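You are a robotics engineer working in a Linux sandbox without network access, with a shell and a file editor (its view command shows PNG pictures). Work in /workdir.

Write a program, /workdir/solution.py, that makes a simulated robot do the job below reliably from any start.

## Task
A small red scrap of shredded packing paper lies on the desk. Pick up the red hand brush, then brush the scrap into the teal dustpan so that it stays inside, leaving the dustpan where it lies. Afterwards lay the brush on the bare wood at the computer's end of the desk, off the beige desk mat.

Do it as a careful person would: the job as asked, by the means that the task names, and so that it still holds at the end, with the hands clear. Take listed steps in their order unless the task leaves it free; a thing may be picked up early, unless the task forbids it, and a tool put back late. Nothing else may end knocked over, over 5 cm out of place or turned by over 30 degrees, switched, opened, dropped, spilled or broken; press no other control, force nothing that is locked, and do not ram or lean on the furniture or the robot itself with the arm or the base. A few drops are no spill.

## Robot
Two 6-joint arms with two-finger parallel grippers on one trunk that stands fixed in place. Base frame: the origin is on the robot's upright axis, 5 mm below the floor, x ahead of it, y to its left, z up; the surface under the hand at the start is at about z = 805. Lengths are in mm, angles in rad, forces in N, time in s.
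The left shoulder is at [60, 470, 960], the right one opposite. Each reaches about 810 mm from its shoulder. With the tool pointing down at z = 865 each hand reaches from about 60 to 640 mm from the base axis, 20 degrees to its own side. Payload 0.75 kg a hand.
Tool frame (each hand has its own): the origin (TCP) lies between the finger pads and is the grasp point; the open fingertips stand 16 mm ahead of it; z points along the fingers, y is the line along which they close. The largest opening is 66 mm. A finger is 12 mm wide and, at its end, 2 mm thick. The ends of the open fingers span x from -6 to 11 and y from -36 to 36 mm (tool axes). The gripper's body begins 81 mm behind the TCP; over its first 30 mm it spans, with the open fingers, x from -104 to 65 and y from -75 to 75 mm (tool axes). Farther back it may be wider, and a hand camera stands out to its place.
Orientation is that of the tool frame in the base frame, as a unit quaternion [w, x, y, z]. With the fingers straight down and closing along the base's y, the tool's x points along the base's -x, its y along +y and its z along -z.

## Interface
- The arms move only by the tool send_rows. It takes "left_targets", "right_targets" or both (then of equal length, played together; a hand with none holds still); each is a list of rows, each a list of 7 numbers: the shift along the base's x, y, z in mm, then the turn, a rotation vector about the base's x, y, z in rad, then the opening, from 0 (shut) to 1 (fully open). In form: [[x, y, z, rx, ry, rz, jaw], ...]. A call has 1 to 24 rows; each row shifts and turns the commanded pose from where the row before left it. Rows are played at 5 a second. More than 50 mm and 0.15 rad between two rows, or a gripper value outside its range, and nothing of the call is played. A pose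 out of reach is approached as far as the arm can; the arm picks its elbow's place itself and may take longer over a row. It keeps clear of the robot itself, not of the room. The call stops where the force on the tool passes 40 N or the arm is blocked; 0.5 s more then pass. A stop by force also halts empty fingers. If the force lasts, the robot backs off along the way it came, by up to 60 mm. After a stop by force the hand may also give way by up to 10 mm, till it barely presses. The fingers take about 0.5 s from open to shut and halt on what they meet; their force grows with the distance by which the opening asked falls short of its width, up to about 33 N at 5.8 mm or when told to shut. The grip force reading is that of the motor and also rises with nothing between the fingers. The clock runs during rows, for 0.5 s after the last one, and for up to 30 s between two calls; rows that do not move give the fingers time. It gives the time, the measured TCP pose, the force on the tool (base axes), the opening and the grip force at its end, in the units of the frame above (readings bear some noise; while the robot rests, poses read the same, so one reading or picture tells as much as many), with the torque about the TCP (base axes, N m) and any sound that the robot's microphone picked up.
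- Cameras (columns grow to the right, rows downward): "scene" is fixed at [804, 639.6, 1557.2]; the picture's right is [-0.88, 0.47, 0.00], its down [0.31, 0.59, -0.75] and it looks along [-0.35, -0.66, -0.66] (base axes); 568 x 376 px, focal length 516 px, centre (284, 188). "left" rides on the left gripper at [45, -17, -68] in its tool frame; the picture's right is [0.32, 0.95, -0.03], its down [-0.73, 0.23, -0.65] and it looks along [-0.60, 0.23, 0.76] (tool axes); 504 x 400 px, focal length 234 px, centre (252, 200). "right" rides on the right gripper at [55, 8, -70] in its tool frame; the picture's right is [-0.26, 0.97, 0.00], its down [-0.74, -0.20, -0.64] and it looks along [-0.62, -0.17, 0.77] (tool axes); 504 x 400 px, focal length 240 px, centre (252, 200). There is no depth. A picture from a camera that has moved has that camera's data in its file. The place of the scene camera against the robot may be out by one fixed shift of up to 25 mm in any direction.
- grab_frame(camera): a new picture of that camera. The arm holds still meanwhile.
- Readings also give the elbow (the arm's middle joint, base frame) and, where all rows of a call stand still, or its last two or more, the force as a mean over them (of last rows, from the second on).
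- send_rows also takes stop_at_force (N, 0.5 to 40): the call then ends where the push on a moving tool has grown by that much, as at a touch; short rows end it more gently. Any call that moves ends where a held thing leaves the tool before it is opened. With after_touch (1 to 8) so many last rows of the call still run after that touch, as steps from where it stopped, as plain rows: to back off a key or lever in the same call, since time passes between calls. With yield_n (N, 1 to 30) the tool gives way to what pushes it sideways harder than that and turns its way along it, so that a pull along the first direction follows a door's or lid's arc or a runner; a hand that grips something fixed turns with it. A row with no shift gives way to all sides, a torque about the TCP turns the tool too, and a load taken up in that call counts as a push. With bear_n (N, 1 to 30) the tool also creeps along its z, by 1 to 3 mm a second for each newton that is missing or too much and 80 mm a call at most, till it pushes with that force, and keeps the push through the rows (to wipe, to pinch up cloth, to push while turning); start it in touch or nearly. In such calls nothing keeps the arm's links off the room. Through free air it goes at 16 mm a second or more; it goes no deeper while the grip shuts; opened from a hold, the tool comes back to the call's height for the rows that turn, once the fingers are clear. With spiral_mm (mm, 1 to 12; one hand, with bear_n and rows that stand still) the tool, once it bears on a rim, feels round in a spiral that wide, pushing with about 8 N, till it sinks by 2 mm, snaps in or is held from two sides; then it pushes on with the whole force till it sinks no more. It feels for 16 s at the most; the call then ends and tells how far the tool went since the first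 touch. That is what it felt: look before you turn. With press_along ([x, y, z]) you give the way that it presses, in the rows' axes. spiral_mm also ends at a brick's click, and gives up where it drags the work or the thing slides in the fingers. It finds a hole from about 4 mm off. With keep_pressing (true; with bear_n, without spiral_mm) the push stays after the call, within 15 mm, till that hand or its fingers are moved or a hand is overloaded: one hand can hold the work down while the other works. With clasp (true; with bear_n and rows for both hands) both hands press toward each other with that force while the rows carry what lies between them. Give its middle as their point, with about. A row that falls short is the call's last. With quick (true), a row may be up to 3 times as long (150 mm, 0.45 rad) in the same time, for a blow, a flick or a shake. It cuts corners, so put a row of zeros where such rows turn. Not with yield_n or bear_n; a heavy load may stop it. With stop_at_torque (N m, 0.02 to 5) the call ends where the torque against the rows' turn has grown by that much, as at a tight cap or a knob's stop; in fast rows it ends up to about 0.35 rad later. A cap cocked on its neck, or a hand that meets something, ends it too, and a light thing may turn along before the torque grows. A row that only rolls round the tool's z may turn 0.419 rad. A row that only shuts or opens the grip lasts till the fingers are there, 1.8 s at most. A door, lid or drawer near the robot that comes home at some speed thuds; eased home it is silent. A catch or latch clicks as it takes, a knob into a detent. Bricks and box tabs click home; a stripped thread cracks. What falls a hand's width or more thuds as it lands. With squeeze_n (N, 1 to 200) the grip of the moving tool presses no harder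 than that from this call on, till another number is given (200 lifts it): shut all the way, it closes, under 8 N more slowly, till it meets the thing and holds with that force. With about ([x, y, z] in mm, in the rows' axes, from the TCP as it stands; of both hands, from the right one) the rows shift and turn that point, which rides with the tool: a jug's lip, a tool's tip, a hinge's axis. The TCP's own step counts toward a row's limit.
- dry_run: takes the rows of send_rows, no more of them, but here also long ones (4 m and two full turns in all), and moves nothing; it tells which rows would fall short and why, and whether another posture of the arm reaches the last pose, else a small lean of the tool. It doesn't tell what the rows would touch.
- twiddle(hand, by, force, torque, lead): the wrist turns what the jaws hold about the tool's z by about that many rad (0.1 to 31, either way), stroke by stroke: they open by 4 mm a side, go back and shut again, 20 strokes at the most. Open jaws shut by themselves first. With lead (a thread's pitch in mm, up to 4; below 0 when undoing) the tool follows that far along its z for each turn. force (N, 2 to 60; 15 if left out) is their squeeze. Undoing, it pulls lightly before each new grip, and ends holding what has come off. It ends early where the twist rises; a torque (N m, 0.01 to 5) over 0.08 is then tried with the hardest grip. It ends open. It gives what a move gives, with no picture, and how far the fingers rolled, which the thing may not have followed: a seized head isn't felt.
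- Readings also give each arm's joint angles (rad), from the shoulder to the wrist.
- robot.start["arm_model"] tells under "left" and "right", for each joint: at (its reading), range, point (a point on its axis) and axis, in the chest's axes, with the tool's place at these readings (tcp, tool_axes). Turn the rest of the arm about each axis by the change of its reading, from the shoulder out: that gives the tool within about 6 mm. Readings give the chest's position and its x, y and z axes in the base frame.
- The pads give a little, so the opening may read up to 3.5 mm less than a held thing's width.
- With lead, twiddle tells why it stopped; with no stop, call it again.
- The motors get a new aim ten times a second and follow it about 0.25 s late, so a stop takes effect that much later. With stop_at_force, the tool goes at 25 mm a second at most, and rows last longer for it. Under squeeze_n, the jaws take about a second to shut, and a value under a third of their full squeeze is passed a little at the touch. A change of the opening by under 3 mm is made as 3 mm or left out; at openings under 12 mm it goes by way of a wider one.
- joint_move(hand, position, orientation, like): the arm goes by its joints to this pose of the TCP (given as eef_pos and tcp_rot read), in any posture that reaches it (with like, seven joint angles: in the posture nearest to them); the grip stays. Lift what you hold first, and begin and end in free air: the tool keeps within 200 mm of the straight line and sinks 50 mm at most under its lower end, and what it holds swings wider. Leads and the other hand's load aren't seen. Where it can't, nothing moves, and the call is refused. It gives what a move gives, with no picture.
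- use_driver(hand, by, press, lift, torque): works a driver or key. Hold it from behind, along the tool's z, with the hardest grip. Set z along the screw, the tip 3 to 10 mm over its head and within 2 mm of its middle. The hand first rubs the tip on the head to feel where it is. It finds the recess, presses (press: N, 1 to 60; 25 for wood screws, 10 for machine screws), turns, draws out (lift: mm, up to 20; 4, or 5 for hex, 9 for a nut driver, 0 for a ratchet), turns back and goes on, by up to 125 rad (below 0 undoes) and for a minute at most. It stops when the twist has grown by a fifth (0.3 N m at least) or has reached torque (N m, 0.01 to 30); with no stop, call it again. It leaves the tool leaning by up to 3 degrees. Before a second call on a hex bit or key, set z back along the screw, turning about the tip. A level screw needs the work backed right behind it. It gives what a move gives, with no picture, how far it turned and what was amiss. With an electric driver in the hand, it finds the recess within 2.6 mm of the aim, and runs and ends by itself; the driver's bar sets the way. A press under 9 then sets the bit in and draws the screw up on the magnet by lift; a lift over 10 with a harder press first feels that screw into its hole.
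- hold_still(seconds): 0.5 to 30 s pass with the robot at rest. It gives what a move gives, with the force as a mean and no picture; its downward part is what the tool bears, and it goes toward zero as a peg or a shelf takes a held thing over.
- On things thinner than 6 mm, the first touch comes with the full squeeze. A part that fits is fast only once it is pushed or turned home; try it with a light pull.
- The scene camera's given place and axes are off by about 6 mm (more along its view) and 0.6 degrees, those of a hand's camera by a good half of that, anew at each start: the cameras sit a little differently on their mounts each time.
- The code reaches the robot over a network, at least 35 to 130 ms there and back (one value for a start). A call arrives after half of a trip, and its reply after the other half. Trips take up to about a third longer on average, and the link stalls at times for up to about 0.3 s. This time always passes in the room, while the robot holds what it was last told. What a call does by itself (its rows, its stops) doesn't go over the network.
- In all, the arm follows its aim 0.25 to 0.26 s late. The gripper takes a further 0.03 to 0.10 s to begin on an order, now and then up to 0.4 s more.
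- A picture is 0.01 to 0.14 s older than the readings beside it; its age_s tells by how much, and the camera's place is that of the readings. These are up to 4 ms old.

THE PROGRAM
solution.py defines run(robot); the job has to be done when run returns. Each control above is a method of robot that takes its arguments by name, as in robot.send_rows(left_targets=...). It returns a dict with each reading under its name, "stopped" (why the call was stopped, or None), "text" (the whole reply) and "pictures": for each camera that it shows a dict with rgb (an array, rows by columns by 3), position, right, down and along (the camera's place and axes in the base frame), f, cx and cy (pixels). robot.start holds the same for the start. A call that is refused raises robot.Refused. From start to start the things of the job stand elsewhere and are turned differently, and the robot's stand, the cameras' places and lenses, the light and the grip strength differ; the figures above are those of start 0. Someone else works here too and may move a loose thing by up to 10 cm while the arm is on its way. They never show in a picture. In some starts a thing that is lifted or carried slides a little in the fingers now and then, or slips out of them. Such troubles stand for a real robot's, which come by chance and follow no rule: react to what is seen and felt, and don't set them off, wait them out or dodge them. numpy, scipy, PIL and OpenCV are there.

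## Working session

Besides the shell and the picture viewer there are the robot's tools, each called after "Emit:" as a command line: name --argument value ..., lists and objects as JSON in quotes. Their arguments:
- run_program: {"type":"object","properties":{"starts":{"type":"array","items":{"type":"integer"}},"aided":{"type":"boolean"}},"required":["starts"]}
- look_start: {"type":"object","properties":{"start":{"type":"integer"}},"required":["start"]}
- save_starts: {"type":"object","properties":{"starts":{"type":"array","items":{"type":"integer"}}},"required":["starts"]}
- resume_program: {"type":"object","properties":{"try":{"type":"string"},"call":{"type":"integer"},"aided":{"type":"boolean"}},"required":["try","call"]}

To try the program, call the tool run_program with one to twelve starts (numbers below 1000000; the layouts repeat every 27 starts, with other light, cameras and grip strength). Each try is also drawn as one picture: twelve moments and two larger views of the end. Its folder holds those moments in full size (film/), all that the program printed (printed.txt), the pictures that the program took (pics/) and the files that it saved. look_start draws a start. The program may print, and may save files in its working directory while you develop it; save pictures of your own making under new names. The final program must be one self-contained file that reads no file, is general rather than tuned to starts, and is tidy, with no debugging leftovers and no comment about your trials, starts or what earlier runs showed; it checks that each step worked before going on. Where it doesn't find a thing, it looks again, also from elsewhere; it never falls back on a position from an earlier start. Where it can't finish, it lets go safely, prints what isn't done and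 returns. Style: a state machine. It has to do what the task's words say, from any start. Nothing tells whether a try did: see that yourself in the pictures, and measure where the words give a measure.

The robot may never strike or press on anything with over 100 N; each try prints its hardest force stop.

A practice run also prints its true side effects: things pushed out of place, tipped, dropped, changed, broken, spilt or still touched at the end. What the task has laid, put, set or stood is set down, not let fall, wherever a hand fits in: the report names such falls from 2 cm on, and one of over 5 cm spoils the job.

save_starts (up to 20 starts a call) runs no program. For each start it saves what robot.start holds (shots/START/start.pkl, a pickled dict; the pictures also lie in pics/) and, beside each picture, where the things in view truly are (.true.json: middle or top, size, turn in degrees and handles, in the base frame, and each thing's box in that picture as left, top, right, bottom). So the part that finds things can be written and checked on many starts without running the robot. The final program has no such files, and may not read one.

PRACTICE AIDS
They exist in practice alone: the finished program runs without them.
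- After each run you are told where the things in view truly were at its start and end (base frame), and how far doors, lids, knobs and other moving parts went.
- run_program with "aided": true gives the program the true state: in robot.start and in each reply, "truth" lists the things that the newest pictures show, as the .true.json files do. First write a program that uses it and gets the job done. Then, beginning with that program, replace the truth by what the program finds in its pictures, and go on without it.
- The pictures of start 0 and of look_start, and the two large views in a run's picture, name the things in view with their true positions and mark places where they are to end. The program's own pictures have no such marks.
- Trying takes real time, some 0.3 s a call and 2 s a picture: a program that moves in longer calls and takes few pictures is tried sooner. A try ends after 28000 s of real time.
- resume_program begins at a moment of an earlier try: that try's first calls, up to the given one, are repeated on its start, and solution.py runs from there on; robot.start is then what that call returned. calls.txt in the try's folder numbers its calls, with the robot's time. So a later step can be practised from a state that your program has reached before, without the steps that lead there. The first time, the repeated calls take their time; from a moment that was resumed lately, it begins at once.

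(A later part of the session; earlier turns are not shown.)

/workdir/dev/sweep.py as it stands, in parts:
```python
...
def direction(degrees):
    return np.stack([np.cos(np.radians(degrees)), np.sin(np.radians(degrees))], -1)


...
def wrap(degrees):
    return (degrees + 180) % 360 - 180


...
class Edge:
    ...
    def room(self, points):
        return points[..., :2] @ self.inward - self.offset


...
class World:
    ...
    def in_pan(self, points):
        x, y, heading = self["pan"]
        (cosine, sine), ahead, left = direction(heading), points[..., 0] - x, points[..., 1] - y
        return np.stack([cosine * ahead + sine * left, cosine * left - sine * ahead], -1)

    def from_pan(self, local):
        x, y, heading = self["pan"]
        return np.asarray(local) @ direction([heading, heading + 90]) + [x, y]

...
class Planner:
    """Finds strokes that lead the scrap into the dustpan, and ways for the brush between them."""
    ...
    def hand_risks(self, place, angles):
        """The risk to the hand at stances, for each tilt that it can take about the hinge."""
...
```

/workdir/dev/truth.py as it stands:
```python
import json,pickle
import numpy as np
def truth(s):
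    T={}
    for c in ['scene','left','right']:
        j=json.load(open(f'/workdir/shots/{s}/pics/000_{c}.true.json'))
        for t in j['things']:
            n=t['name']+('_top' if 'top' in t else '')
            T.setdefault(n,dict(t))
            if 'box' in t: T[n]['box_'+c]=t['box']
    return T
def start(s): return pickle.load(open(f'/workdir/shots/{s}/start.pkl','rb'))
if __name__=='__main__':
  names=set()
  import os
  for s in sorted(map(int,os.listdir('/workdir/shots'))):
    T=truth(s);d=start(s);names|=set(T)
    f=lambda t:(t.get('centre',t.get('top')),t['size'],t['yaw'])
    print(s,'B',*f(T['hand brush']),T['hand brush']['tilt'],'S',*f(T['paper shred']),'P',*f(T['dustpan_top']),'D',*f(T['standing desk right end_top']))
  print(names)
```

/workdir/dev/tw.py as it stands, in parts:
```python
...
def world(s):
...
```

```bash
cd /workdir; cat dev/spy.py dev/log.sh dev/pm.py dev/build.py dev/sub.py; cat dev/data.py dev/e15.py
```

```text
"wraps the program for development: logs replies, prints comparisons with the truth"
import pickle,time,traceback,os,signal
import numpy as np
def wrap(G):
    real=G['run'];Job=G['Job'];World=G['World'];Planner=G['Planner']
    L=[];T={};out=[];J={}
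    i=lambda v:' '.join('%d'%round(float(k)) for k in np.ravel(v))
    def say(*a): out.append(' '.join(map(str,a)))
    def note(o):
        tr=o.get('truth') or []
        if isinstance(tr,dict): tr=tr['things']
        for t in tr: T[t['name']+('_top' if 'top' in t else '')]=t
        if 't' in o: J['t']=o['t']
    class R:
        def __init__(s,r): s.r=r;s.start=r.start;s.Refused=r.Refused;L.append(dict(r.start));note(r.start)
        def __getattr__(s,n):
            f=getattr(s.r,n)
            def g(**k):
                signal.alarm(0)
                if time.time()-J['t0']>2400 or len(L)>420: raise SystemError('watchdog: too long')
                o=f(**k);signal.alarm(240);d={a:b for a,b in o.items() if a!='pictures'};d['call']=(n,k)
                if n=='grab_frame': d['cam']=k['camera'];d['pic']=dict(o['pictures'][k['camera']])
                L.append(d);note(o)
                if o.get('stopped'): say('   STOP',len(L)-1,o['stopped'][:150])
                return o
            return g
    def tpan():
        P=T['dustpan'];return np.r_[P['centre'][:2]+171.5*G['direction'](P['yaw']),P['yaw']+180]
    def rel(p):
        x,y,h=tpan();return (np.array(p[:2])-[x,y])@G['direction']([h,h+90]).T
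    def status(job):
        w=job.world;s=''
        if 'dustpan' in T and 'paper shred' in T:
            J.setdefault('p0',np.r_[T['dustpan']['centre'][:2],T['dustpan']['yaw']]);S=T['paper shred']
            s+=' TRUE S[%s a%d t%d] dpan[%s]'%(i(rel(S['centre'])),(S['yaw']-tpan()[2])%180,S['tilt'],i(G['wrap'](np.r_[T['dustpan']['centre'][:2],T['dustpan']['yaw']]-J['p0'])))
            if 'hand brush' in T and 'brush' in w.known and 'pan' in w.known:
                B=T['hand brush'];P=w.pose('brush');c=G['apply'](P,[-138,0,39])
                s+=' berr[%s z%d y%.1f]'%(i(w.in_pan(c)-rel(B['centre'])),round(c[2]-w.desk-B['centre'][2]+T['standing desk right end_top']['top'][2]),G['wrap'](G['bearing'](P[:,0])-w['pan'][2]-B['yaw']+tpan()[2]))
        return s
    def state(n):
        f=getattr(Job,n)
        def g(job):
            J['job']=job;say('%s @%d t%d'%(n.upper(),len(L)-1,J.get('t',0)))
            try: r=f(job)
            except G['Trouble'] as e: say('   TROUBLE',e,status(job));raise
            w=job.world
            if n in('find_scrap','peek','uncover','survey','inspect','recover'): say('   ->',('S[%s]'%i(w.in_pan(job.scrap.place)) if job.scrap else ''),status(job),('grip['+i(w['grip'])+'] w%.1f'%job.left.width if w.held else ''))
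            return r
        g.__name__=n;setattr(Job,n,g)
    names=list(Job.__dict__);
    for n in names[names.index('survey'):]:
        if callable(Job.__dict__[n]) and n not in('after_trouble','decide'): state(n)
    m=World.measure;srch=World.search;ln=World.learn
    def learn(w,v,*a):
        pre={t:m(w,t,v)[0] for t in sorted(w.known)};J['s']=[];r=ln(w,v,*a)
        say('    pic',len(L)-1,v.hand[0],''.join(sorted(x[0] for x in r)),*['%s(%d %.2f %.1f)'%(t[0],f.hits,f.agreement,f.surprise) for t,f in pre.items()],*J['s'],*(['sc[%s L%d c%.2f d%d]'%(i(w.in_pan(c.place)),2*G['length'](c.half),c.contrast,G['length'](w.camera(v)[:3,3]-np.r_[c.place,w.desk])) for c in w.scraps(v)] if w.mat else []))
        return r
    def search(w,t,v):
        r=srch(w,t,v)
        if r[0]: J['s'].append('found-%s(%d %.2f %.1f)'%(t[0],r[0].hits,r[0].agreement,r[0].surprise))
        return r
    World.learn=learn;World.search=search
    rt=Planner.route
    def route(p,s):
        t=time.time();c,ch=rt(p,s);ST=G['STYLES']
        say('    plan %.1f %.1fs'%(c,time.time()-t),*['| phi%d/%d h%d p%d ->[%s]'%(*ST[k.style,:2],k.start[2],k.start[3],i(p.world.in_pan(k.target))) for k in ch[:1]],'+%d'%(len(ch)-1))
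        return c,ch
    Planner.route=route
    def run(robot):
        def bark(*a): raise SystemError('watchdog: stuck')
        J['t0']=time.time();signal.signal(signal.SIGALRM,bark);signal.alarm(240)
        try: real(R(robot))
        except BaseException: say(traceback.format_exc()[-700:])
        finally:
            signal.alarm(0);pickle.dump(L,open('log.pkl','wb'));open('spy.txt','w').write('\n'.join(out)+'\n')
            print('strokes',sum(l.startswith('SWEEP') for l in out),'troubles',sum('TROUBLE' in l for l in out),'t',J.get('t'),'wall',int(time.time()-J['t0']),'cpu',int(time.process_time()));print(out[-1][:110])
    return run
grep -E '^   (->|TROUBLE|STOP| plan)|^UNCOVER|^PEEK|^LAY|^REGRIP|^TAKE' /workdir/runs/$1/spy.txt | sed 's/berr.*//; s/ dpan\[0 0 0\]//; s/^ *//; s/ TRUE S/T/; s/ [0-9.]*s |//' | head -${2:-40} | tr '\n' ' ' | sed 's/plan/\n plan/g' | cut -c1-210; echo
"montage of a run's saved pictures: pm.py run from to [scale] [cols]"
import numpy as np,cv2,sys,glob,os
r=sys.argv[1];ims=[]
for f in sorted(glob.glob(f'/workdir/runs/{r}/pics/*.png')):
    n=int(os.path.basename(f).split('_')[0])
    if int(sys.argv[2])<=n<=int(sys.argv[3]):
        im=cv2.imread(f);im=cv2.resize(im,(504,400));cv2.putText(im,f'{n}',(2,18),0,.7,(0,255,255),2);ims.append(im)
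c=min(int(sys.argv[5]) if len(sys.argv)>5 else 4,len(ims));ims+=[ims[0]*0]*(-len(ims)%c);k=float(sys.argv[4]) if len(sys.argv)>4 else .65
cv2.imwrite('/workdir/dev/m.png',cv2.resize(np.vstack([np.hstack(ims[i:i+c]) for i in range(0,len(ims),c)]),None,fx=k,fy=k,interpolation=cv2.INTER_AREA))
import glob,sys,shutil
src=''.join(open(f).read() for f in sorted(glob.glob('/workdir/src/*.py')))
open('/workdir/dev/sweep.py','w').write(src)
if 'final' in sys.argv: open('/workdir/solution.py','w').write(src)
elif 'dev' in sys.argv: open('/workdir/solution.py','w').write(src+open('/workdir/dev/hook.py').read())
def sub(f,a,b):
    import glob
    f=f if '.' in f else glob.glob(f'/workdir/src/*{f}*')[0]
    s=open(f).read();assert s.count(a)==1,(f,s.count(a),a);open(f,'w').write(s.replace(a,b))
def cut(f,a,z,b):
    import glob
    f=f if '.' in f else glob.glob(f'/workdir/src/*{f}*')[0]
    s=open(f).read();assert s.count(a)==1,(f,s.count(a),a);i=s.index(a);k=s.index(z,i+1) if z else len(s);open(f,'w').write(s[:i]+b+s[k:])
"replay logs through the filter and keep, for each picture, the world and the true scrap"
import sys,glob,copy,pickle,os
from sweep import *
def one(f):
    L=pickle.load(open(f,'rb'));name=f.split('/')[-2]
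    class F: start=L[0]
    job=Job(F);w=job.world;A=job.left;closed=False;out=[];epoch=0;known={}
    for a in job.arms.values(): a.robot=None
    for n,d in enumerate(L[1:],1):
        _,k=d['call'];T={t['name']+('_top' if 'top' in t else ''):t for t in d.get('truth') or []}
        if 'left_targets' in k and w.held: epoch+=1
        if 'dustpan' in T: P=T['dustpan']
        if 'paper shred' in T and 'P' in dir(): known[epoch]=(np.array(T['paper shred']['centre'][:2])-P['centre'][:2]-171.5*direction(P['yaw']))@direction([P['yaw']+180,P['yaw']+270]).T
        if 'pic' in d:
            if len(out)>=70: break
            v=View(d['cam'],d['pic'],job.arms);job.views.append(v);w.learn(v);out.append([name,n,copy.deepcopy(w),d['cam'],d['pic'],epoch]);continue
        for h,a in job.arms.items():
            a.read(d)
            for row in k.get(h+'_targets',[]): a.jaw=row[6]
        if A.jaw==0 and not w.mat: w.map_desk(job.views)
        if not w.held and 15<A.width<26:
            t=(np.linalg.inv(w.pose('brush'))@w.tool('left',A.joints))[:3,3];w.reset('grip',[t[0],0,t[2],0,0]);w.held=True
        if closed and A.jaw==1:
            if w.held: Q=w.pose('brush');w.held=False;w.reset('brush',[*Q[:2,3],bearing(Q[:,0]),0])
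            w.loosen('brush',[30,30,5,1])
        closed=A.jaw==0
    for o in out:
        o[5]=known.get(o[5])
        for e in('front','mat','back','end','shelf'): setattr(o[2],e,getattr(w,e))
    pickle.dump(out,open(f'/workdir/dev/data/{name}.pkl','wb'))
if __name__=='__main__':
    from multiprocessing import Pool
    Pool(2).map(one,sorted(sum((glob.glob(f'/workdir/runs/{a}*/log.pkl') for a in sys.argv[1:]),[])),1)
import sys,glob,pickle
from sweep import *
np.set_printoptions(suppress=True)
from multiprocessing import Pool
def crop(w,v,pic,p,txt):
    px=v.project(apply(np.linalg.inv(w.camera(v)),np.r_[p,w.desk+2+w.floor(p)]))
    if not(0<px[0]<504 and 0<px[1]<400): return None
    im=cv2.resize(cv2.getRectSubPix(np.asarray(pic['rgb'],np.uint8),(50,50),tuple(px.round()+.5)),None,fx=2,fy=2)[...,::-1].copy()
    for k,t in enumerate(txt): cv2.putText(im,t,(1,10+86*k),0,.35,(0,255,255))
    return im
def one(f):
    hit=[];fp=[];miss=[]
    for name,n,w,cam,pic,T in pickle.load(open(f,'rb')):
        if 'pan' not in w.known: continue
        v=View(cam,pic,w.arms);ok=False
        for s in w.scraps(v):
            d=length(w.camera(v)[:3,3]-np.r_[s.place,w.desk])
            if T is not None and length(w.in_pan(s.place)-T)<18: ok=True;hit.append((length(w.in_pan(s.place)-T),2*length(s.half),s.contrast,d))
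            elif T is not None and 'start78' not in name or s.contrast<.2 or length(s.half)<9: fp.append((s.contrast,crop(w,v,pic,s.place,[f'{name[9:]} {n}'+'?'*(T is None),'L%d c%.2f'%(2*length(s.half),s.contrast)])))
        if T is not None and not ok and 'start78' not in name and not v.masks['red'][tuple(np.clip(v.project(apply(np.linalg.inv(w.camera(v)),np.r_[w.from_pan(T),w.desk]))[::-1].astype(int),0,[399,503]))]: miss.append(crop(w,v,pic,w.from_pan(T),[f'{name[9:]} {n}','d%d'%length(w.camera(v)[:3,3]-np.r_[w.from_pan(T),w.desk])]))
    return hit,fp,miss
R=Pool(2).map(one,sorted(glob.glob('data/%s*.pkl'%(sys.argv[1] if len(sys.argv)>1 else ''))));hit,fp,miss=[sum((r[k] for r in R),[]) for k in range(3)]
fp=[m for c,m in sorted(fp,key=lambda e:-e[0]) if m is not None];miss=[m for m in miss if m is not None and m[40:60,40:60].max()>75]
print(len(hit),len(fp),len(miss));print(np.percentile(hit,[2,10,50,90,98],axis=0).round(2).T)
ims=(fp[:48]+[miss[0]*0]*48)[:48 if len(fp)>32 else 32 if len(fp)>16 else 16]+miss[::len(miss)//48+1];ims+=[ims[0]*0]*(-len(ims)%16)
cv2.imwrite('m.png',np.vstack([np.hstack(ims[k:k+16]) for k in range(0,len(ims),16)]))
```

```bash
cd /workdir; cat dev/camp.py; for s in 262 289; do echo == $s; head -40 runs/051_start$s/camp.txt | cut -c1-170; ls runs/051_start$s/pics | wc -l; ls runs/051_start$s; done
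```

```text
"campaign: many lip crossings with random parameters; the brush itself takes the scrap back out"
from ex import *
import ex,sweep,signal,traceback,time,resource
class RR(R):
    fresh=False
    def note(s,o):
        R.note(s,o)
        if 'truth' in o: s.fresh=any(t['name']=='paper shred' for t in o['truth'])
class Camp(Job):
    trial=None;begun=False;fails=0
    def say(s,*a): print(*a,file=s.log)
    def sighting(s,views):
        c=Job.sighting(s,views)
        if not s.robot.fresh or not s.world.held:
            if c and c.plain and s.world.held: s.say('  only seen',i(s.world.in_pan(c.place)),len(s.npic))
            return c
        u,v,a,t=S();w=s.world
        if not(c and c.plain) or length(w.in_pan(c.place)-[u,v])>7: s.say('  missed',i(S()),c and (i(w.in_pan(c.place)),round(c.contrast,2)),len(s.npic))
        return Scrap(w.from_pan([u,v]),12*direction(w['pan'][2]+a),contrast=1)
    def look(s,h): s.npic.append(0);return Job.look(s,h)
    def decide(s):
        w=s.world;u,v=w.in_pan(s.scrap.place);a=(bearing(s.scrap.half)-w['pan'][2])%180
        if s.trial and s.done:
            s.say(s.trial[0],i(s.trial[1]),'>',i([u,v,a,S()[3]]),'|',i(wrap(P()-s.p0)));s.fails=(s.fails+1)*(s.trial[0]=='X' and u<4)
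        s.trial=s.stroke=None
        if time.time()>s.end: return None
        if (np.abs(w['grip'][:3]-s.HANDLE.place)>[16,8,12]).any(): return s.regrip
        if 0<u<210 and abs(v)<122 and u>47: s.say('in the pan');return None
        return s.approach
    def approach(s):
        w=s.world;c=s.scrap;u,v=w.in_pan(c.place);a=(bearing(c.half)-w['pan'][2])%180;rng=s.rng;pl=s.planner;away=abs(wrap(w['pan'][2]))>135
        if not(-80<u<47 and abs(v)<100): return Job.approach(s)
        v0=s.v0 if away else -25;best=None
        cross=u<1 and u>-50 and abs(v-v0)<35 and s.fails<rng.choice([1,1,2])
        for attempt in (cross,False):
            lean=rng.choice([14,22,22,30]);p,ah=[(2.5,-18),(2.5,-36),(4,-26),(7,-18),(11,-14)][rng.integers(5)];pace=rng.choice([14,14,40]);wig=int(pace<20 and rng.random()<.4)
            kind=rng.choice(3,p=[.6,.3,.1]);best=None
            for k in range(400):
                if attempt:
                    skew=rng.uniform(8,48);phi=rng.uniform(80,120) if away else rng.uniform(70,105)
                    h=wrap(w['pan'][2]+(90+skew if away else skew-90));sd=-1 if away else 1;way=direction(h+sd*phi);d=(26-u)/max(way@direction(w['pan'][2]),.3);st=(p,-sd*lean,ah,22,-10)
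                else:
                    tg=np.array([rng.uniform(-42,-14),v0+rng.uniform(-22,22)]);d=length(tg-[u,v]);way=(w.from_pan(tg)-c.place)/d
                    if k%100==99: kind=rng.integers(3)
                    sd=rng.choice([-1,1]);phi=[sd*rng.uniform(78,105),rng.uniform(-15,15),rng.uniform(165,195)][kind];h=wrap(bearing(way)-phi)
                    st=[(7,-sd*22,-19,24,-10),(12,0,0,16,-6),(22,0,-12,32,0)][kind]
                    if d<20 or not -115<h<30: continue
                t=c.place-st[2]*direction(h);A=np.r_[t-way*(st[3]+c.extent(way)),h,st[:2]];B=np.r_[t+way*(d+st[4]),h,st[:2]];K=np.linspace(A,B,6)
                r=pl.risk(K[:,:2],K[:,2:]).max()
                if best is None or r<best[0]: best=(r,A,B,c.place+way*d,[away,lean,p,ah,skew,phi,pace,wig] if attempt else [kind,wrap(h-w['pan'][2]),phi,*tg])
                if r<1.8: break
            if best and best[0]<3.5: break
        if not best or best[0]>9: s.say('stuck',i([u,v]));return Job.approach(s)
        r,A,B,tg,par=best;s.pace,s.wig=(pace,wig) if attempt else (18,0)
        s.trial=('X' if attempt else 'reset',[*par,u,v,a,S()[3]]);s.done=False;s.p0=P()
        s.stroke=Stroke(c.place,tg,0,0,A,B);s.planned_for=w.lip()
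        path=pl.transfer(s.stance(),A,c)+[np.r_[A[:4],0]];s.watch(c.place,path);s.drag(path)
        return s.sweep
    def sweep(s):
        if not s.trial: return Job.sweep(s)
        c=s.spot_scrap([s.scrap.place]);c=c if c and c.plain else s.scrap;s.confirm('brush',-60);w=s.world
        if length(c.place-s.scrap.place)>5 or length(wrap(P()-s.p0))>3: s.say('  disturbed',s.trial[0],i(s.trial[1]),'>',i(S()),'|',i(wrap(P()-s.p0)))
        if length(c.place-s.scrap.place)>5: s.scrap,s.stroke=c,None;return s.find_scrap
        s.p0=P();A,B=s.stroke.start,s.stroke.end;path=between(A,B,s.pace if not s.wig else 3)
        if s.wig: path[:,:2]+=8*np.array([(0,1,1,0,-1,-1)[k%6] for k in range(len(path))])[:,None]*direction(A[2])*(w.in_pan(path-B+np.r_[s.stroke.target,0,0,0])[:,:1]>-12)
        s.watch(s.stroke.target,[s.planner.withdrawal(s.stroke),A,B]);s.scrap=Scrap(s.stroke.target,c.half)
        s.drag(path[:1]);s.seen.clear();s.move('left',[s.planner.hand(q) for q in path[1:]],48);s.look('right');s.done=True
        if s.robot.fresh: s.say('  at end',i(S()),'|',i(wrap(P()-s.p0)))
        return s.withdraw
def main(robot,limit,v0=10):
    def bark(*a): raise SystemError('watchdog')
    signal.signal(signal.SIGALRM,bark);signal.alarm(limit+400);log=open('camp.txt','w',buffering=1);bad=0
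    try:
        j=Camp(RR(robot));j.log=log;j.npic=[];j.v0=v0;j.end=time.time()+limit;j.rng=np.random.default_rng();state=j.survey
        while state and bad<8 and time.time()<j.end+200:
            if state.__name__ in('peek','uncover','regrip'): j.say(' ',state.__name__,len(j.npic))
            try: state=state()
            except (Trouble,robot.Refused) as e: j.say('TROUBLE',state.__name__,e,len(j.npic));bad+=1;j.trial=None;state=j.recover
    except BaseException: print(traceback.format_exc()[-700:],file=log)
    signal.alarm(0);print(resource.getrusage(0).ru_maxrss//1000,'MB',int(time.process_time()))
== 262
  only seen 263 -91 10
  missed 261 -92 140 0 None 11
  only seen 259 -174 13
  only seen 258 -174 14
  only seen 257 -173 18
  only seen 257 -173 22
  only seen 249 -171 26
  only seen 250 -171 30
  only seen 249 -171 34
  only seen 250 -171 38
  only seen 250 -172 42
  only seen 249 -172 46
  only seen 249 -172 50
  only seen 249 -172 54
120
calls.txt
camp.txt
film
film.png
pics
printed.txt
solution.py
== 289
  only seen 263 -89 10
  missed 264 -89 141 0 ('264 -90', np.float32(0.22)) 11
  missed 260 -180 11 0 None 12
  only seen 260 -180 14
  only seen -38 -173 16
  only seen -57 -37 19
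  missed -54 -31 132 0 None 20
  disturbed reset 0 135 -86 -21 5 -57 -37 128 0 > -54 -31 132 0 | 0 0 0
  missed -54 -31 132 0 None 21
  missed -54 -31 132 0 ('-55 -28', np.float32(0.22)) 22
  only seen -42 -9 24
reset 0 148 -89 -34 2 -54 -31 132 0 > -42 -9 133 0 | 0 0 0
  only seen -43 -7 25
  at end -11 50 142 0 | 0 0 0
  missed -11 50 142 0 None 26
  missed -11 50 142 0 None 27
X 1 30 7 -18 46 103 14 0 -42 -9 133 0 > -11 50 142 0 | 0 0 0
  missed -11 50 142 0 None 28
  at end -21 38 136 0 | 0 0 0
  missed -21 38 136 0 None 29
reset 0 133 95 -30 29 -11 50 142 0 > -29 34 137 0 | 0 0 0
  missed -27 36 136 0 None 31
  at end -8 41 119 0 | 0 0 0
  missed -8 41 119 0 None 32
  missed -8 41 119 0 None 33
X 1 14 2 -36 38 111 14 0 -29 34 137 0 > -8 41 119 0 | 0 0 0
  missed -3 39 90 0 None 34
  disturbed X 1 30 11 -14 28 95 14 1 -8 41 119 0 > -3 39 90 0 | 7 -1 -1
  at end -3 39 89 0 | 0 0 0
  missed -3 39 89 0 None 35
  missed -3 39 89 0 None 36
X 1 30 11 -14 28 95 14 1 -8 41 119 0 > -3 39 89 0 | 0 0 0
  at end -16 17 109 0 | 0 0 0
  missed -16 17 109 0 None 38
reset 0 133 104 -15 20 -3 39 89 0 > -20 15 114 0 | 0 0 0
  missed -17 17 123 0 None 40
  at end 25 53 11 10 | 0 0 0
X 1 22 2 -18 33 110 40 0 -20 15 114 0 > 25 53 11 10 | 0 0 0
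  at end -18 28 147 0 | 0 0 0
  missed -18 28 147 0 None 44
192
calls.txt
camp.txt
film
film.png
pics
printed.txt
solution.py
```

```bash
cd /workdir; ls runs/051_start262/pics | head -70 | grep png | tr '\n' ' '; sed -n 1,8p runs/051_start262/calls.txt | cut -c1-200; python dev/pm.py 051_start262 14 25 0.7 4
```

```text
000_left.png 000_right.png 000_scene.png 002_left.png 004_right.png 007_right.png 009_left.png 012_left.png 025_left.png 031_right.png 037_right.png 040_right.png 043_right.png 047_right.png 052_right.png 054_right.png 059_right.png 065_right.png 067_right.png 070_right.png 076_right.png 081_right.png 083_right.png 085_right.png 090_right.png 095_right.png 097_right.png 100_right.png 105_right.png 110_right.png 112_right.png 114_right.png 119_right.png 124_right.png 126_right.png 1 1.9 s send_rows
2 1.9 s grab_frame
3 4.1 s send_rows
4 4.2 s grab_frame
5 6.1 s send_rows
6 6.1 s grab_frame
7 8.8 s send_rows
8 8.9 s grab_frame
```

View /workdir/dev/m.png

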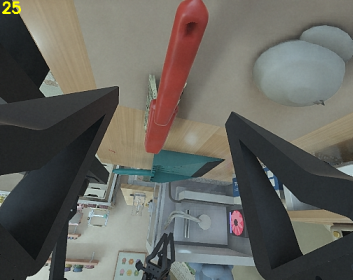

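```bash
cd /workdir; python dev/pm.py 051_start262 47 100 0.8 4
```

```text
(no output)
```

View /workdir/dev/m.png

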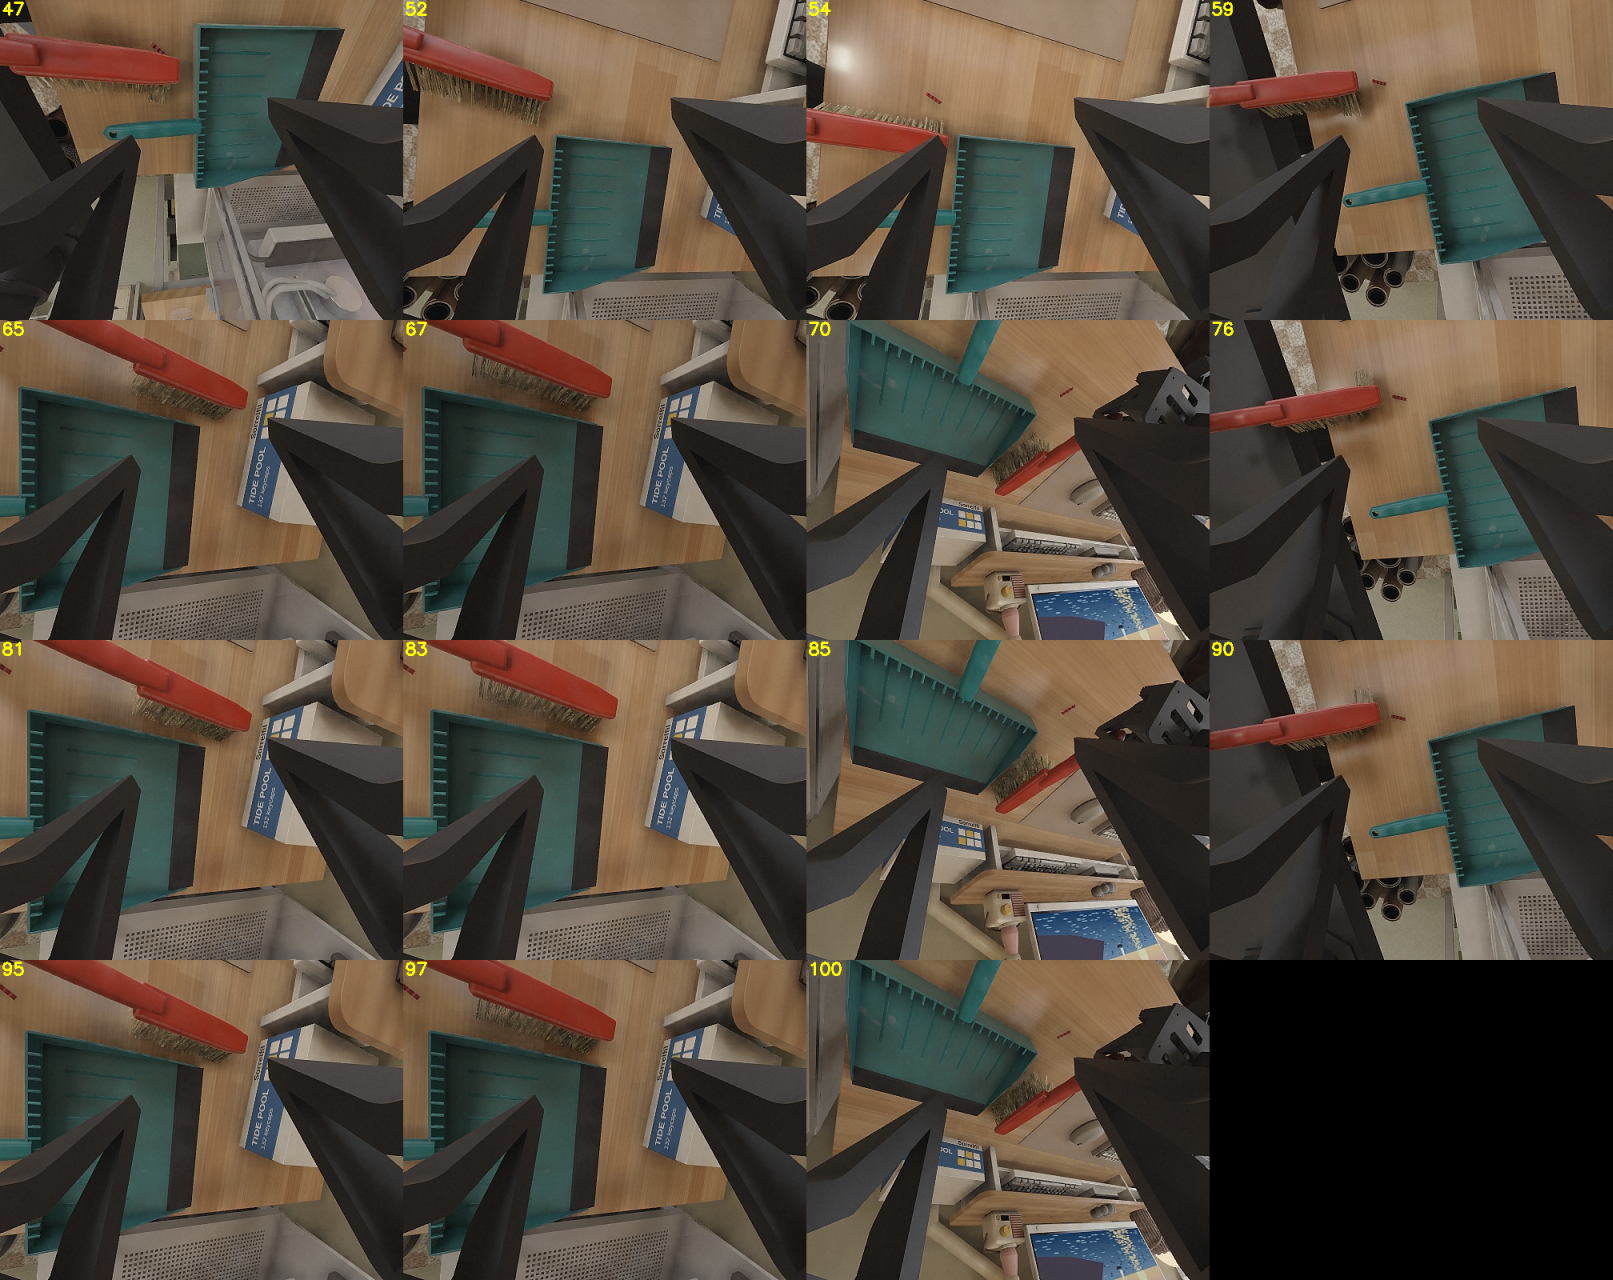

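```bash
cd /workdir
ls runs/051_start289/pics/*.png | sed -n '23,42p' | xargs -n1 basename | tr '\n' ' '; python dev/pm.py 051_start289 80 135 0.8 4
```

```text
085_right.png 086_right.png 088_right.png 091_right.png 094_right.png 096_right.png 100_right.png 101_right.png 103_right.png 106_right.png 109_right.png 112_right.png 116_right.png 118_right.png 123_right.png 126_right.png 129_right.png 131_right.png 135_right.png 139_right.png 
```

View /workdir/dev/m.png

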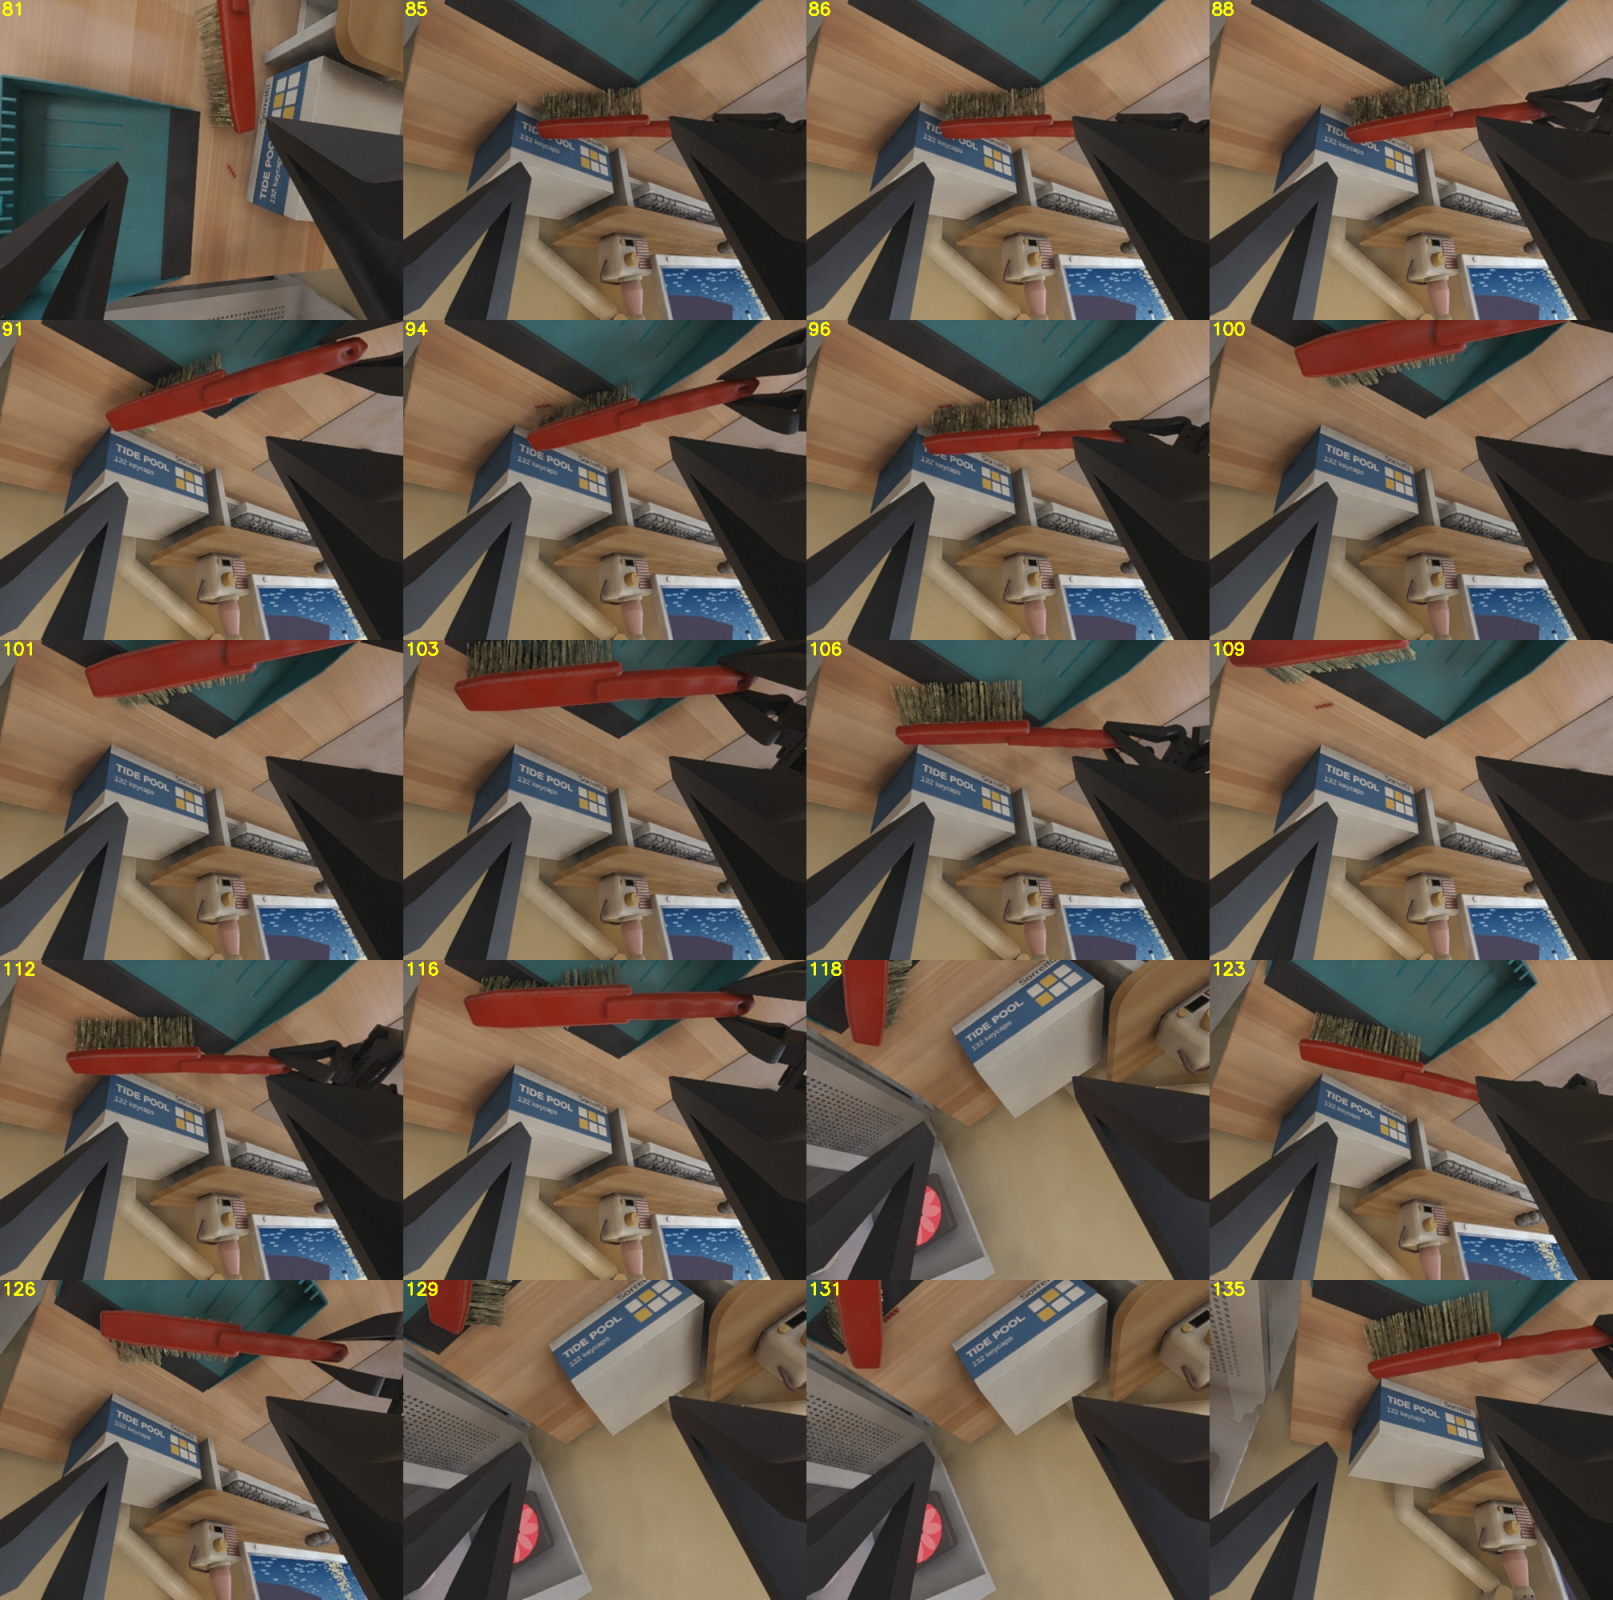

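```bash
cd /workdir
cat dev/tw.py dev/e19.py dev/e10.py dev/ex.py dev/rig.py
```

```text
"worlds from truth, and plan drawings"
from rl import *
from truth import truth,start
def world(s):
    T=truth(s);r=Rb();r.start=start(s);arms={h:Arm(r,h) for h in('left','right')};w=World(arms)
    D=T['standing desk right end_top'];a=D['yaw']+90;o=np.array(D['top'][:2]);ex,ey=direction([a,a+90])
    w.reset('desk',D['top'][2]);P=true_pan(T);w.reset('pan',[*P[:2,3],bearing(P[:,0])]);B=true_brush(T);w.reset('brush',[*B[:2,3],bearing(B[:,0]),2])
    w.front=Edge(ex,o@ex-262);w.mat=Edge(-ey,-o@ey-220);w.back=Edge(-ex,-o@ex-250);w.flank=Edge(-ey,-o@ey+88);w.shelf=Edge(-ex,-o@ex-215);w.end=Edge(ey,o@ey-215)
    if 'keycap box' in T:
        b=T['keycap box'];c=np.array(b['centre'][:2]);e=direction([b['yaw'],b['yaw']-90]);w.back=Edge(e[1],c@e[1]+b['size'][1]/2);w.flank=Edge(e[0],c@e[0]+b['size'][0]/2)
    w.reset('grip',[-253,0,64,0,0]);S=T['paper shred']
    return w,Scrap(np.array(S['centre'][:2]),12*direction(S['yaw']))
F=lambda p:(int(400-p[1]),int(850-p[0]))
def sketch(w):
    im=np.full((750,800,3),255,np.uint8)
    for e in(w.front,w.mat,w.back,w.end):
        c=e.inward*e.offset;t=e.inward[::-1]*[1,-1]*2000;cv2.line(im,F(c-t),F(c+t),(0,0,0),1)
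    for l in([[0,122],[205,122],[205,-122],[0,-122]],[[205,12],[342,12],[342,-12],[205,-12]]): cv2.polylines(im,[np.array([F(p) for p in w.from_pan(l)])],False,(0,150,150),3)
    cv2.polylines(im,[np.array([F(p) for p in w.from_pan([[0,122],[0,-122]])])],False,(0,150,150),1)
    return im
def stance(im,c,col): cv2.line(im,F(c[:2]),F(c[:2]-150*direction(c[2])),col,2);cv2.line(im,F(c[:2]),F(c[:2]-253*direction(c[2])),col,1)
from tw import *
for s in (2,3,13,16,19,23,24,25):
    w,S=world(s);p=Planner(w);T=truth(s)
    K=[k for k in T if 'keycap' in k or 'box' in k]
    b=T[K[0]] if K else None
    ax=wrap(w['pan'][2]-180)
    o='%d pan %s ax %d'%(s,w['pan'][:2].round(),ax)
    if b:
        c=np.array(b['centre'][:2]);e=direction([b['yaw'],b['yaw']+90]);cs=w.in_pan(np.array([c+e[0]*i*b['size'][0]/2+e[1]*j*b['size'][1]/2 for i in(-1,1) for j in(-1,1)]))
        o+=' box '+str(cs[np.argsort(-cs[:,0])[:2]].round().tolist())
    print(o)
    for lean,pitch,u in((0,12,-20),(22,4,-70)):
        r=[]
        for v in(-160,-100,-40,20,60,100):
            hs=np.arange(-110,0,1.0);pl=np.tile(w.from_pan([u,v]),(len(hs),1));an=np.c_[hs,0*hs+pitch,0*hs+lean]
            k=p.hand_risks(pl,an).min(-1)<1.5
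            r.append(int(hs[k][0]-ax) if k.any() else None)
        print('   lean',lean,r)
from tw import *
import time
ims=[];ss=list(map(int,sys.argv[1:])) or list(range(27))
for s in ss:
    w,S=world(s);p=Planner(w);t=time.time();c,ch=p.route(S);im=sketch(w)
    print(s,'%.1f %.1fs'%(c,time.time()-t),w.in_pan(S.place).round(),*['| phi%d/%d h%d p%d >%d,%d a%d'%(*STYLES[k.style,:2],k.start[2],k.start[3],*w.in_pan(k.target).round(),(k.lie-w['pan'][2])%180) for k in ch])
    for k in ch: stance(im,k.start,(0,180,0));stance(im,k.end,(0,0,255));cv2.arrowedLine(im,F(k.scrap),F(k.target),(255,0,0),2)
    ims.append(im)
mont(ims,'/workdir/dev/m.png',min(7,len(ss)),.35 if len(ss)>8 else .6,ss)
"helpers for experiments on a rebuilt job"
import sys;sys.path.insert(0,'/workdir/dev')
import sweep,again
from sweep import *
np.set_printoptions(precision=1,suppress=True,linewidth=200)
T={}
class R:
    def __init__(s,r): s.r=r;s.start=r.start;s.Refused=r.Refused;s.note(r.start)
    def note(s,o):
        for t in o.get('truth') or []: T[t['name']+('_top' if 'top' in t else '')]=t
    def __getattr__(s,n):
        def g(**k): o=getattr(s.r,n)(**k);s.note(o);return o
        return g
i=lambda v:' '.join('%d'%round(float(k)) for k in np.ravel(v))
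def P(): return np.r_[T['dustpan']['centre'][:2],T['dustpan']['yaw']]
def S():
    p=P();o=p[:2]+171.5*direction(p[2]);s=T['paper shred'];return np.r_[(s['centre'][:2]-o)@direction([p[2]+180,p[2]+270]).T,(s['yaw']-p[2])%180,s['tilt']]
def begin(robot,run):
    job=again.rebuild(vars(sweep),R(robot),run)
    for d in job.log: job.robot.note(d)
    return job
def st(job,u,v,h,p,l): return np.r_[job.world.from_pan([u,v]),h,p,l]
def TIP():
    B=T['hand brush'];t=B['centre']+attitude(B['yaw'],B['tilt'])@[138,0,-39];p=P();o=p[:2]+171.5*direction(p[2])
    return np.r_[(t[:2]-o)@direction([p[2]+180,p[2]+270]).T,t[2]-T['dustpan']['foot_top_z'][0],B['yaw'],B['tilt']]
"practice rig: the right hand re-places the scrap between trial strokes"
from ex import *
import pickle,traceback,time,signal
class Rig:
    def __init__(s,robot,limit):
        def bark(*a): raise SystemError('watchdog')
        signal.signal(signal.SIGALRM,bark);signal.alarm(limit+300);s.end=time.time()+limit
        s.j=j=Job(R(robot));s.w=j.world;s.pl=j.planner;s.out=[];s.log=open('rig.txt','w',buffering=1)
        j.survey();j.pick_up();j.take_handle();j.find_scrap();s.p0=None;s.age=0
    def say(s,*a): print(*a,file=s.log)
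    def finger(s,place,psi,h):
        w=s.w;sh=w.arms['right'].shoulder;b=bearing(place-sh[:2]);psi=(psi-b+110)%180-110
        for t in range(0,40,2):
            Rm=attitude(b,-t)@attitude(psi)@DOWN;p=np.r_[place,w.desk+w.floor(place)+h]-16*Rm[:,2]-2*Rm[:,0]
            if length(p-200*Rm[:,2]-sh)<570: return frame(Rm,p)
        raise Trouble('far')
    def settle(s,pose,n=3):
        j=s.j
        for _ in range(n):
            j.move('right',[pose],25)
            if length(difference(pose,s.w.tool('right',j.arms['right'].joints))[:3])<3: break
    def go(s,A):
        path=s.pl.transfer(s.j.stance(),A,s.j.scrap)[::-3][::-1];s.j.watch(s.j.scrap.place,path);s.j.drag(path,48)
    def park(s):
        if s.w.in_pan(s.j.stance())[1]>-200: s.go(np.r_[s.w.from_pan([-10,-225]),-80,8,0])
    def find(s):
        j=s.j;j.scrap=j.spot_scrap([j.scrap.place]*2+[s.w.from_pan([150,30]),s.w.from_pan([0,30])]) or (j.uncover() and j.scrap)
    def put(s,uv,a):
        j=s.j;w=s.w;A=j.arms['right']
        for k in range(3):
            c=j.scrap;psi=bearing(c.half);u,v=w.in_pan(c.place);op=.36;pl=c.place
            if 0<u<215 and abs(v)<122 and (u>185 or abs(v)>100):
                pl=w.from_pan(np.clip([u,v],[0,-103],[187,103]));s.say('wall',i([u,v]))
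            A.jaw=op;j.move('right',[s.finger(pl,psi,110)],48);s.settle(s.finger(pl,psi,14));s.settle(s.finger(pl,psi,-7-2*k),2)
            A.set_jaw(0);j.move('right',[s.finger(pl,psi,25),s.finger(pl,psi,85)],30);s.say('pick',i([u,v]),A.width)
            if A.width>.6: break
            j.move('right',[advance(j.tool('right'),np.r_[-60,0,130,0,0,0])],48);s.find()
        else: raise SystemError('no pick')
        pl=w.from_pan(uv);psi=w['pan'][2]+a
        j.move('right',[s.finger(pl,psi,85)],48);s.settle(s.finger(pl,psi,3));A.set_jaw(.3 if A.width<12 else .6)
        j.move('right',[s.finger(pl,psi,60),advance(s.finger(pl,psi,60),np.r_[-90,-30,140,0,0,0])],48)
        A.jaw=1.0;j.scrap=Scrap(pl,c.half);s.find()
    def note(s,*row):
        s.out.append(row);pickle.dump(s.out,open('res.pkl','wb'));s.say('ROW',i(row))
    def uva(s): return (*s.w.in_pan(s.j.scrap.place),(bearing(s.j.scrap.half)-s.w['pan'][2])%180)
    def loop(s,trial):
        bad=0
        while time.time()<s.end and bad<6:
            try: trial()
            except Trouble as e: bad+=1;s.say(traceback.format_exc()[-600:])
def main(robot,limit,trial):
    g=None
    try: g=Rig(robot,limit);g.rng=np.random.default_rng(int(time.time()*1000)%2**31);g.loop(lambda:trial(g))
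    except BaseException as e: print(repr(e));open('err.txt','w').write(traceback.format_exc())
    signal.alarm(0);print(g and len(g.out))
```

```bash
cd /workdir/dev; cat > e22.py <<'E'
from tw import *
for s in (2,29,3,30,13,16,19,23,24,25):
    w,S=world(s);p=Planner(w);T=truth(s)
    K=[k for k in T if 'keycap' in k or 'box' in k]
    b=T[K[0]] if K else None
    ax=wrap(w['pan'][2]-180);D=T['standing desk right end_top']
    o='%d desk %s %d pan %s ax %d S %s'%(s,np.round(D['top']),D['yaw']+90,w['pan'][:2].round(),ax,w.in_pan(S.place).round())
    if b:
        c=np.array(b['centre'][:2]);e=direction([b['yaw'],b['yaw']+90]);cs=w.in_pan(np.array([c+e[0]*i*b['size'][0]/2+e[1]*j*b['size'][1]/2 for i in(-1,1) for j in(-1,1)]))
        o+=' box '+str(cs[np.argsort(-cs[:,0])[:2]].round().tolist())
    print(o,'end',w.end.room(w.lip()[1]).round())
    for lean,reach in((22,578),(32,578),(22,592)):
        r=[];p.REACH=reach
        for v in(-100,-70,-40,-10,20):
            hs=np.arange(-110,0,1.0);pl=w.from_pan([-12,v])+18*direction(hs)+27*direction(hs+90);an=np.c_[hs,0*hs+3,0*hs+lean]
            k=p.hand_risks(pl,an).min(-1)<2.5
            r.append(int(hs[k][0]-ax+90) if k.any() else None)
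        print('   lean',lean,reach,r)
E
python e22.py
```

```text
2 desk [559. -61. 795.] 0 pan [707. -97.] ax -1 S [376. -89.] end 57.0
   lean 22 578 [8, 9, 10, 12, 14]
   lean 32 578 [1, 2, 4, 7, 10]
   lean 22 592 [5, 6, 8, 9, 11]
29 desk [559. -61. 795.] 0 pan [707. -97.] ax -1 S [376. -89.] end 57.0
   lean 22 578 [8, 9, 10, 12, 14]
   lean 32 578 [1, 3, 4, 7, 10]
   lean 22 592 [5, 7, 8, 9, 11]
3 desk [543. -88. 803.] -1 pan [ 742. -182.] ax -5 S [410. -62.] end 3.0
   lean 22 578 [24, 26, 29, 33, None]
   lean 32 578 [20, 23, 28, None, None]
   lean 22 592 [21, 22, 25, 28, 34]
30 desk [543. -88. 803.] -1 pan [ 742. -182.] ax -5 S [410. -62.] end 3.0
   lean 22 578 [24, 26, 29, 33, None]
   lean 32 578 [20, 23, 28, None, None]
   lean 22 592 [21, 22, 25, 28, 34]
13 desk [ 517. -142.  790.] -5 pan [ 675. -251.] ax -10 S [ 381. -144.] end -1.0
   lean 22 578 [23, 25, 29, 34, None]
   lean 32 578 [20, 23, 29, None, None]
   lean 22 592 [20, 22, 25, 29, 35]
16 desk [ 493. -132.  806.] -3 pan [ 674. -218.] ax 0 S [ 346. -239.] end 17.0
   lean 22 578 [7, 10, 12, 16, 22]
   lean 32 578 [2, 5, 9, 15, None]
   lean 22 592 [5, 7, 9, 13, 17]
19 desk [ 485. -123.  797.] -5 pan [ 627. -209.] ax -2 S [347. -47.] end 20.0
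   lean 22 578 [1, 3, 5, 8, 11]
   lean 32 578 [-5, -3, 1, 4, 8]
   lean 22 592 [-1, 1, 3, 5, 8]
23 desk [520. -98. 798.] -3 pan [ 671. -221.] ax -21 S [ 413. -102.] end -16.0
   lean 22 578 [35, 35, 37, 38, 41]
   lean 32 578 [31, 32, 34, 38, None]
   lean 22 592 [32, 32, 33, 35, 37]
24 desk [550.   2. 796.] 2 pan [708. -57.] ax -2 S [ 306. -140.] end 29.0
   lean 22 578 [9, 9, 10, 11, 12]
   lean 32 578 [2, 2, 3, 5, 7]
   lean 22 592 [7, 7, 8, 9, 10]
25 desk [506. -98. 805.] 0 pan [ 720. -173.] ax 0 S [398.  -4.] end 18.0
   lean 22 578 [14, 15, 17, 20, 26]
   lean 32 578 [8, 11, 14, 19, None]
   lean 22 592 [13, 13, 15, 17, 21]
```

```bash
cd /workdir; ls runs/051_start289/film | head -20; python -c "
import cv2,glob
f=sorted(glob.glob('runs/051_start289/film/*.png'));print(cv2.imread(f[0]).shape,cv2.imread(f[-1]).shape)
im=cv2.imread('start0/pics/000_scene.png');cv2.imwrite('dev/m.png',cv2.resize(im,None,fx=2.2,fy=2.2,interpolation=cv2.INTER_CUBIC))"
```

```text
00_0s.png
01_23s.png
02_53s.png
03_80s.png
04_110s.png
05_148s.png
06_191s.png
07_240s.png
08_298s.png
09_352s.png
10_435s.png
11_544s.png
(400, 640, 3) (400, 640, 3)
```

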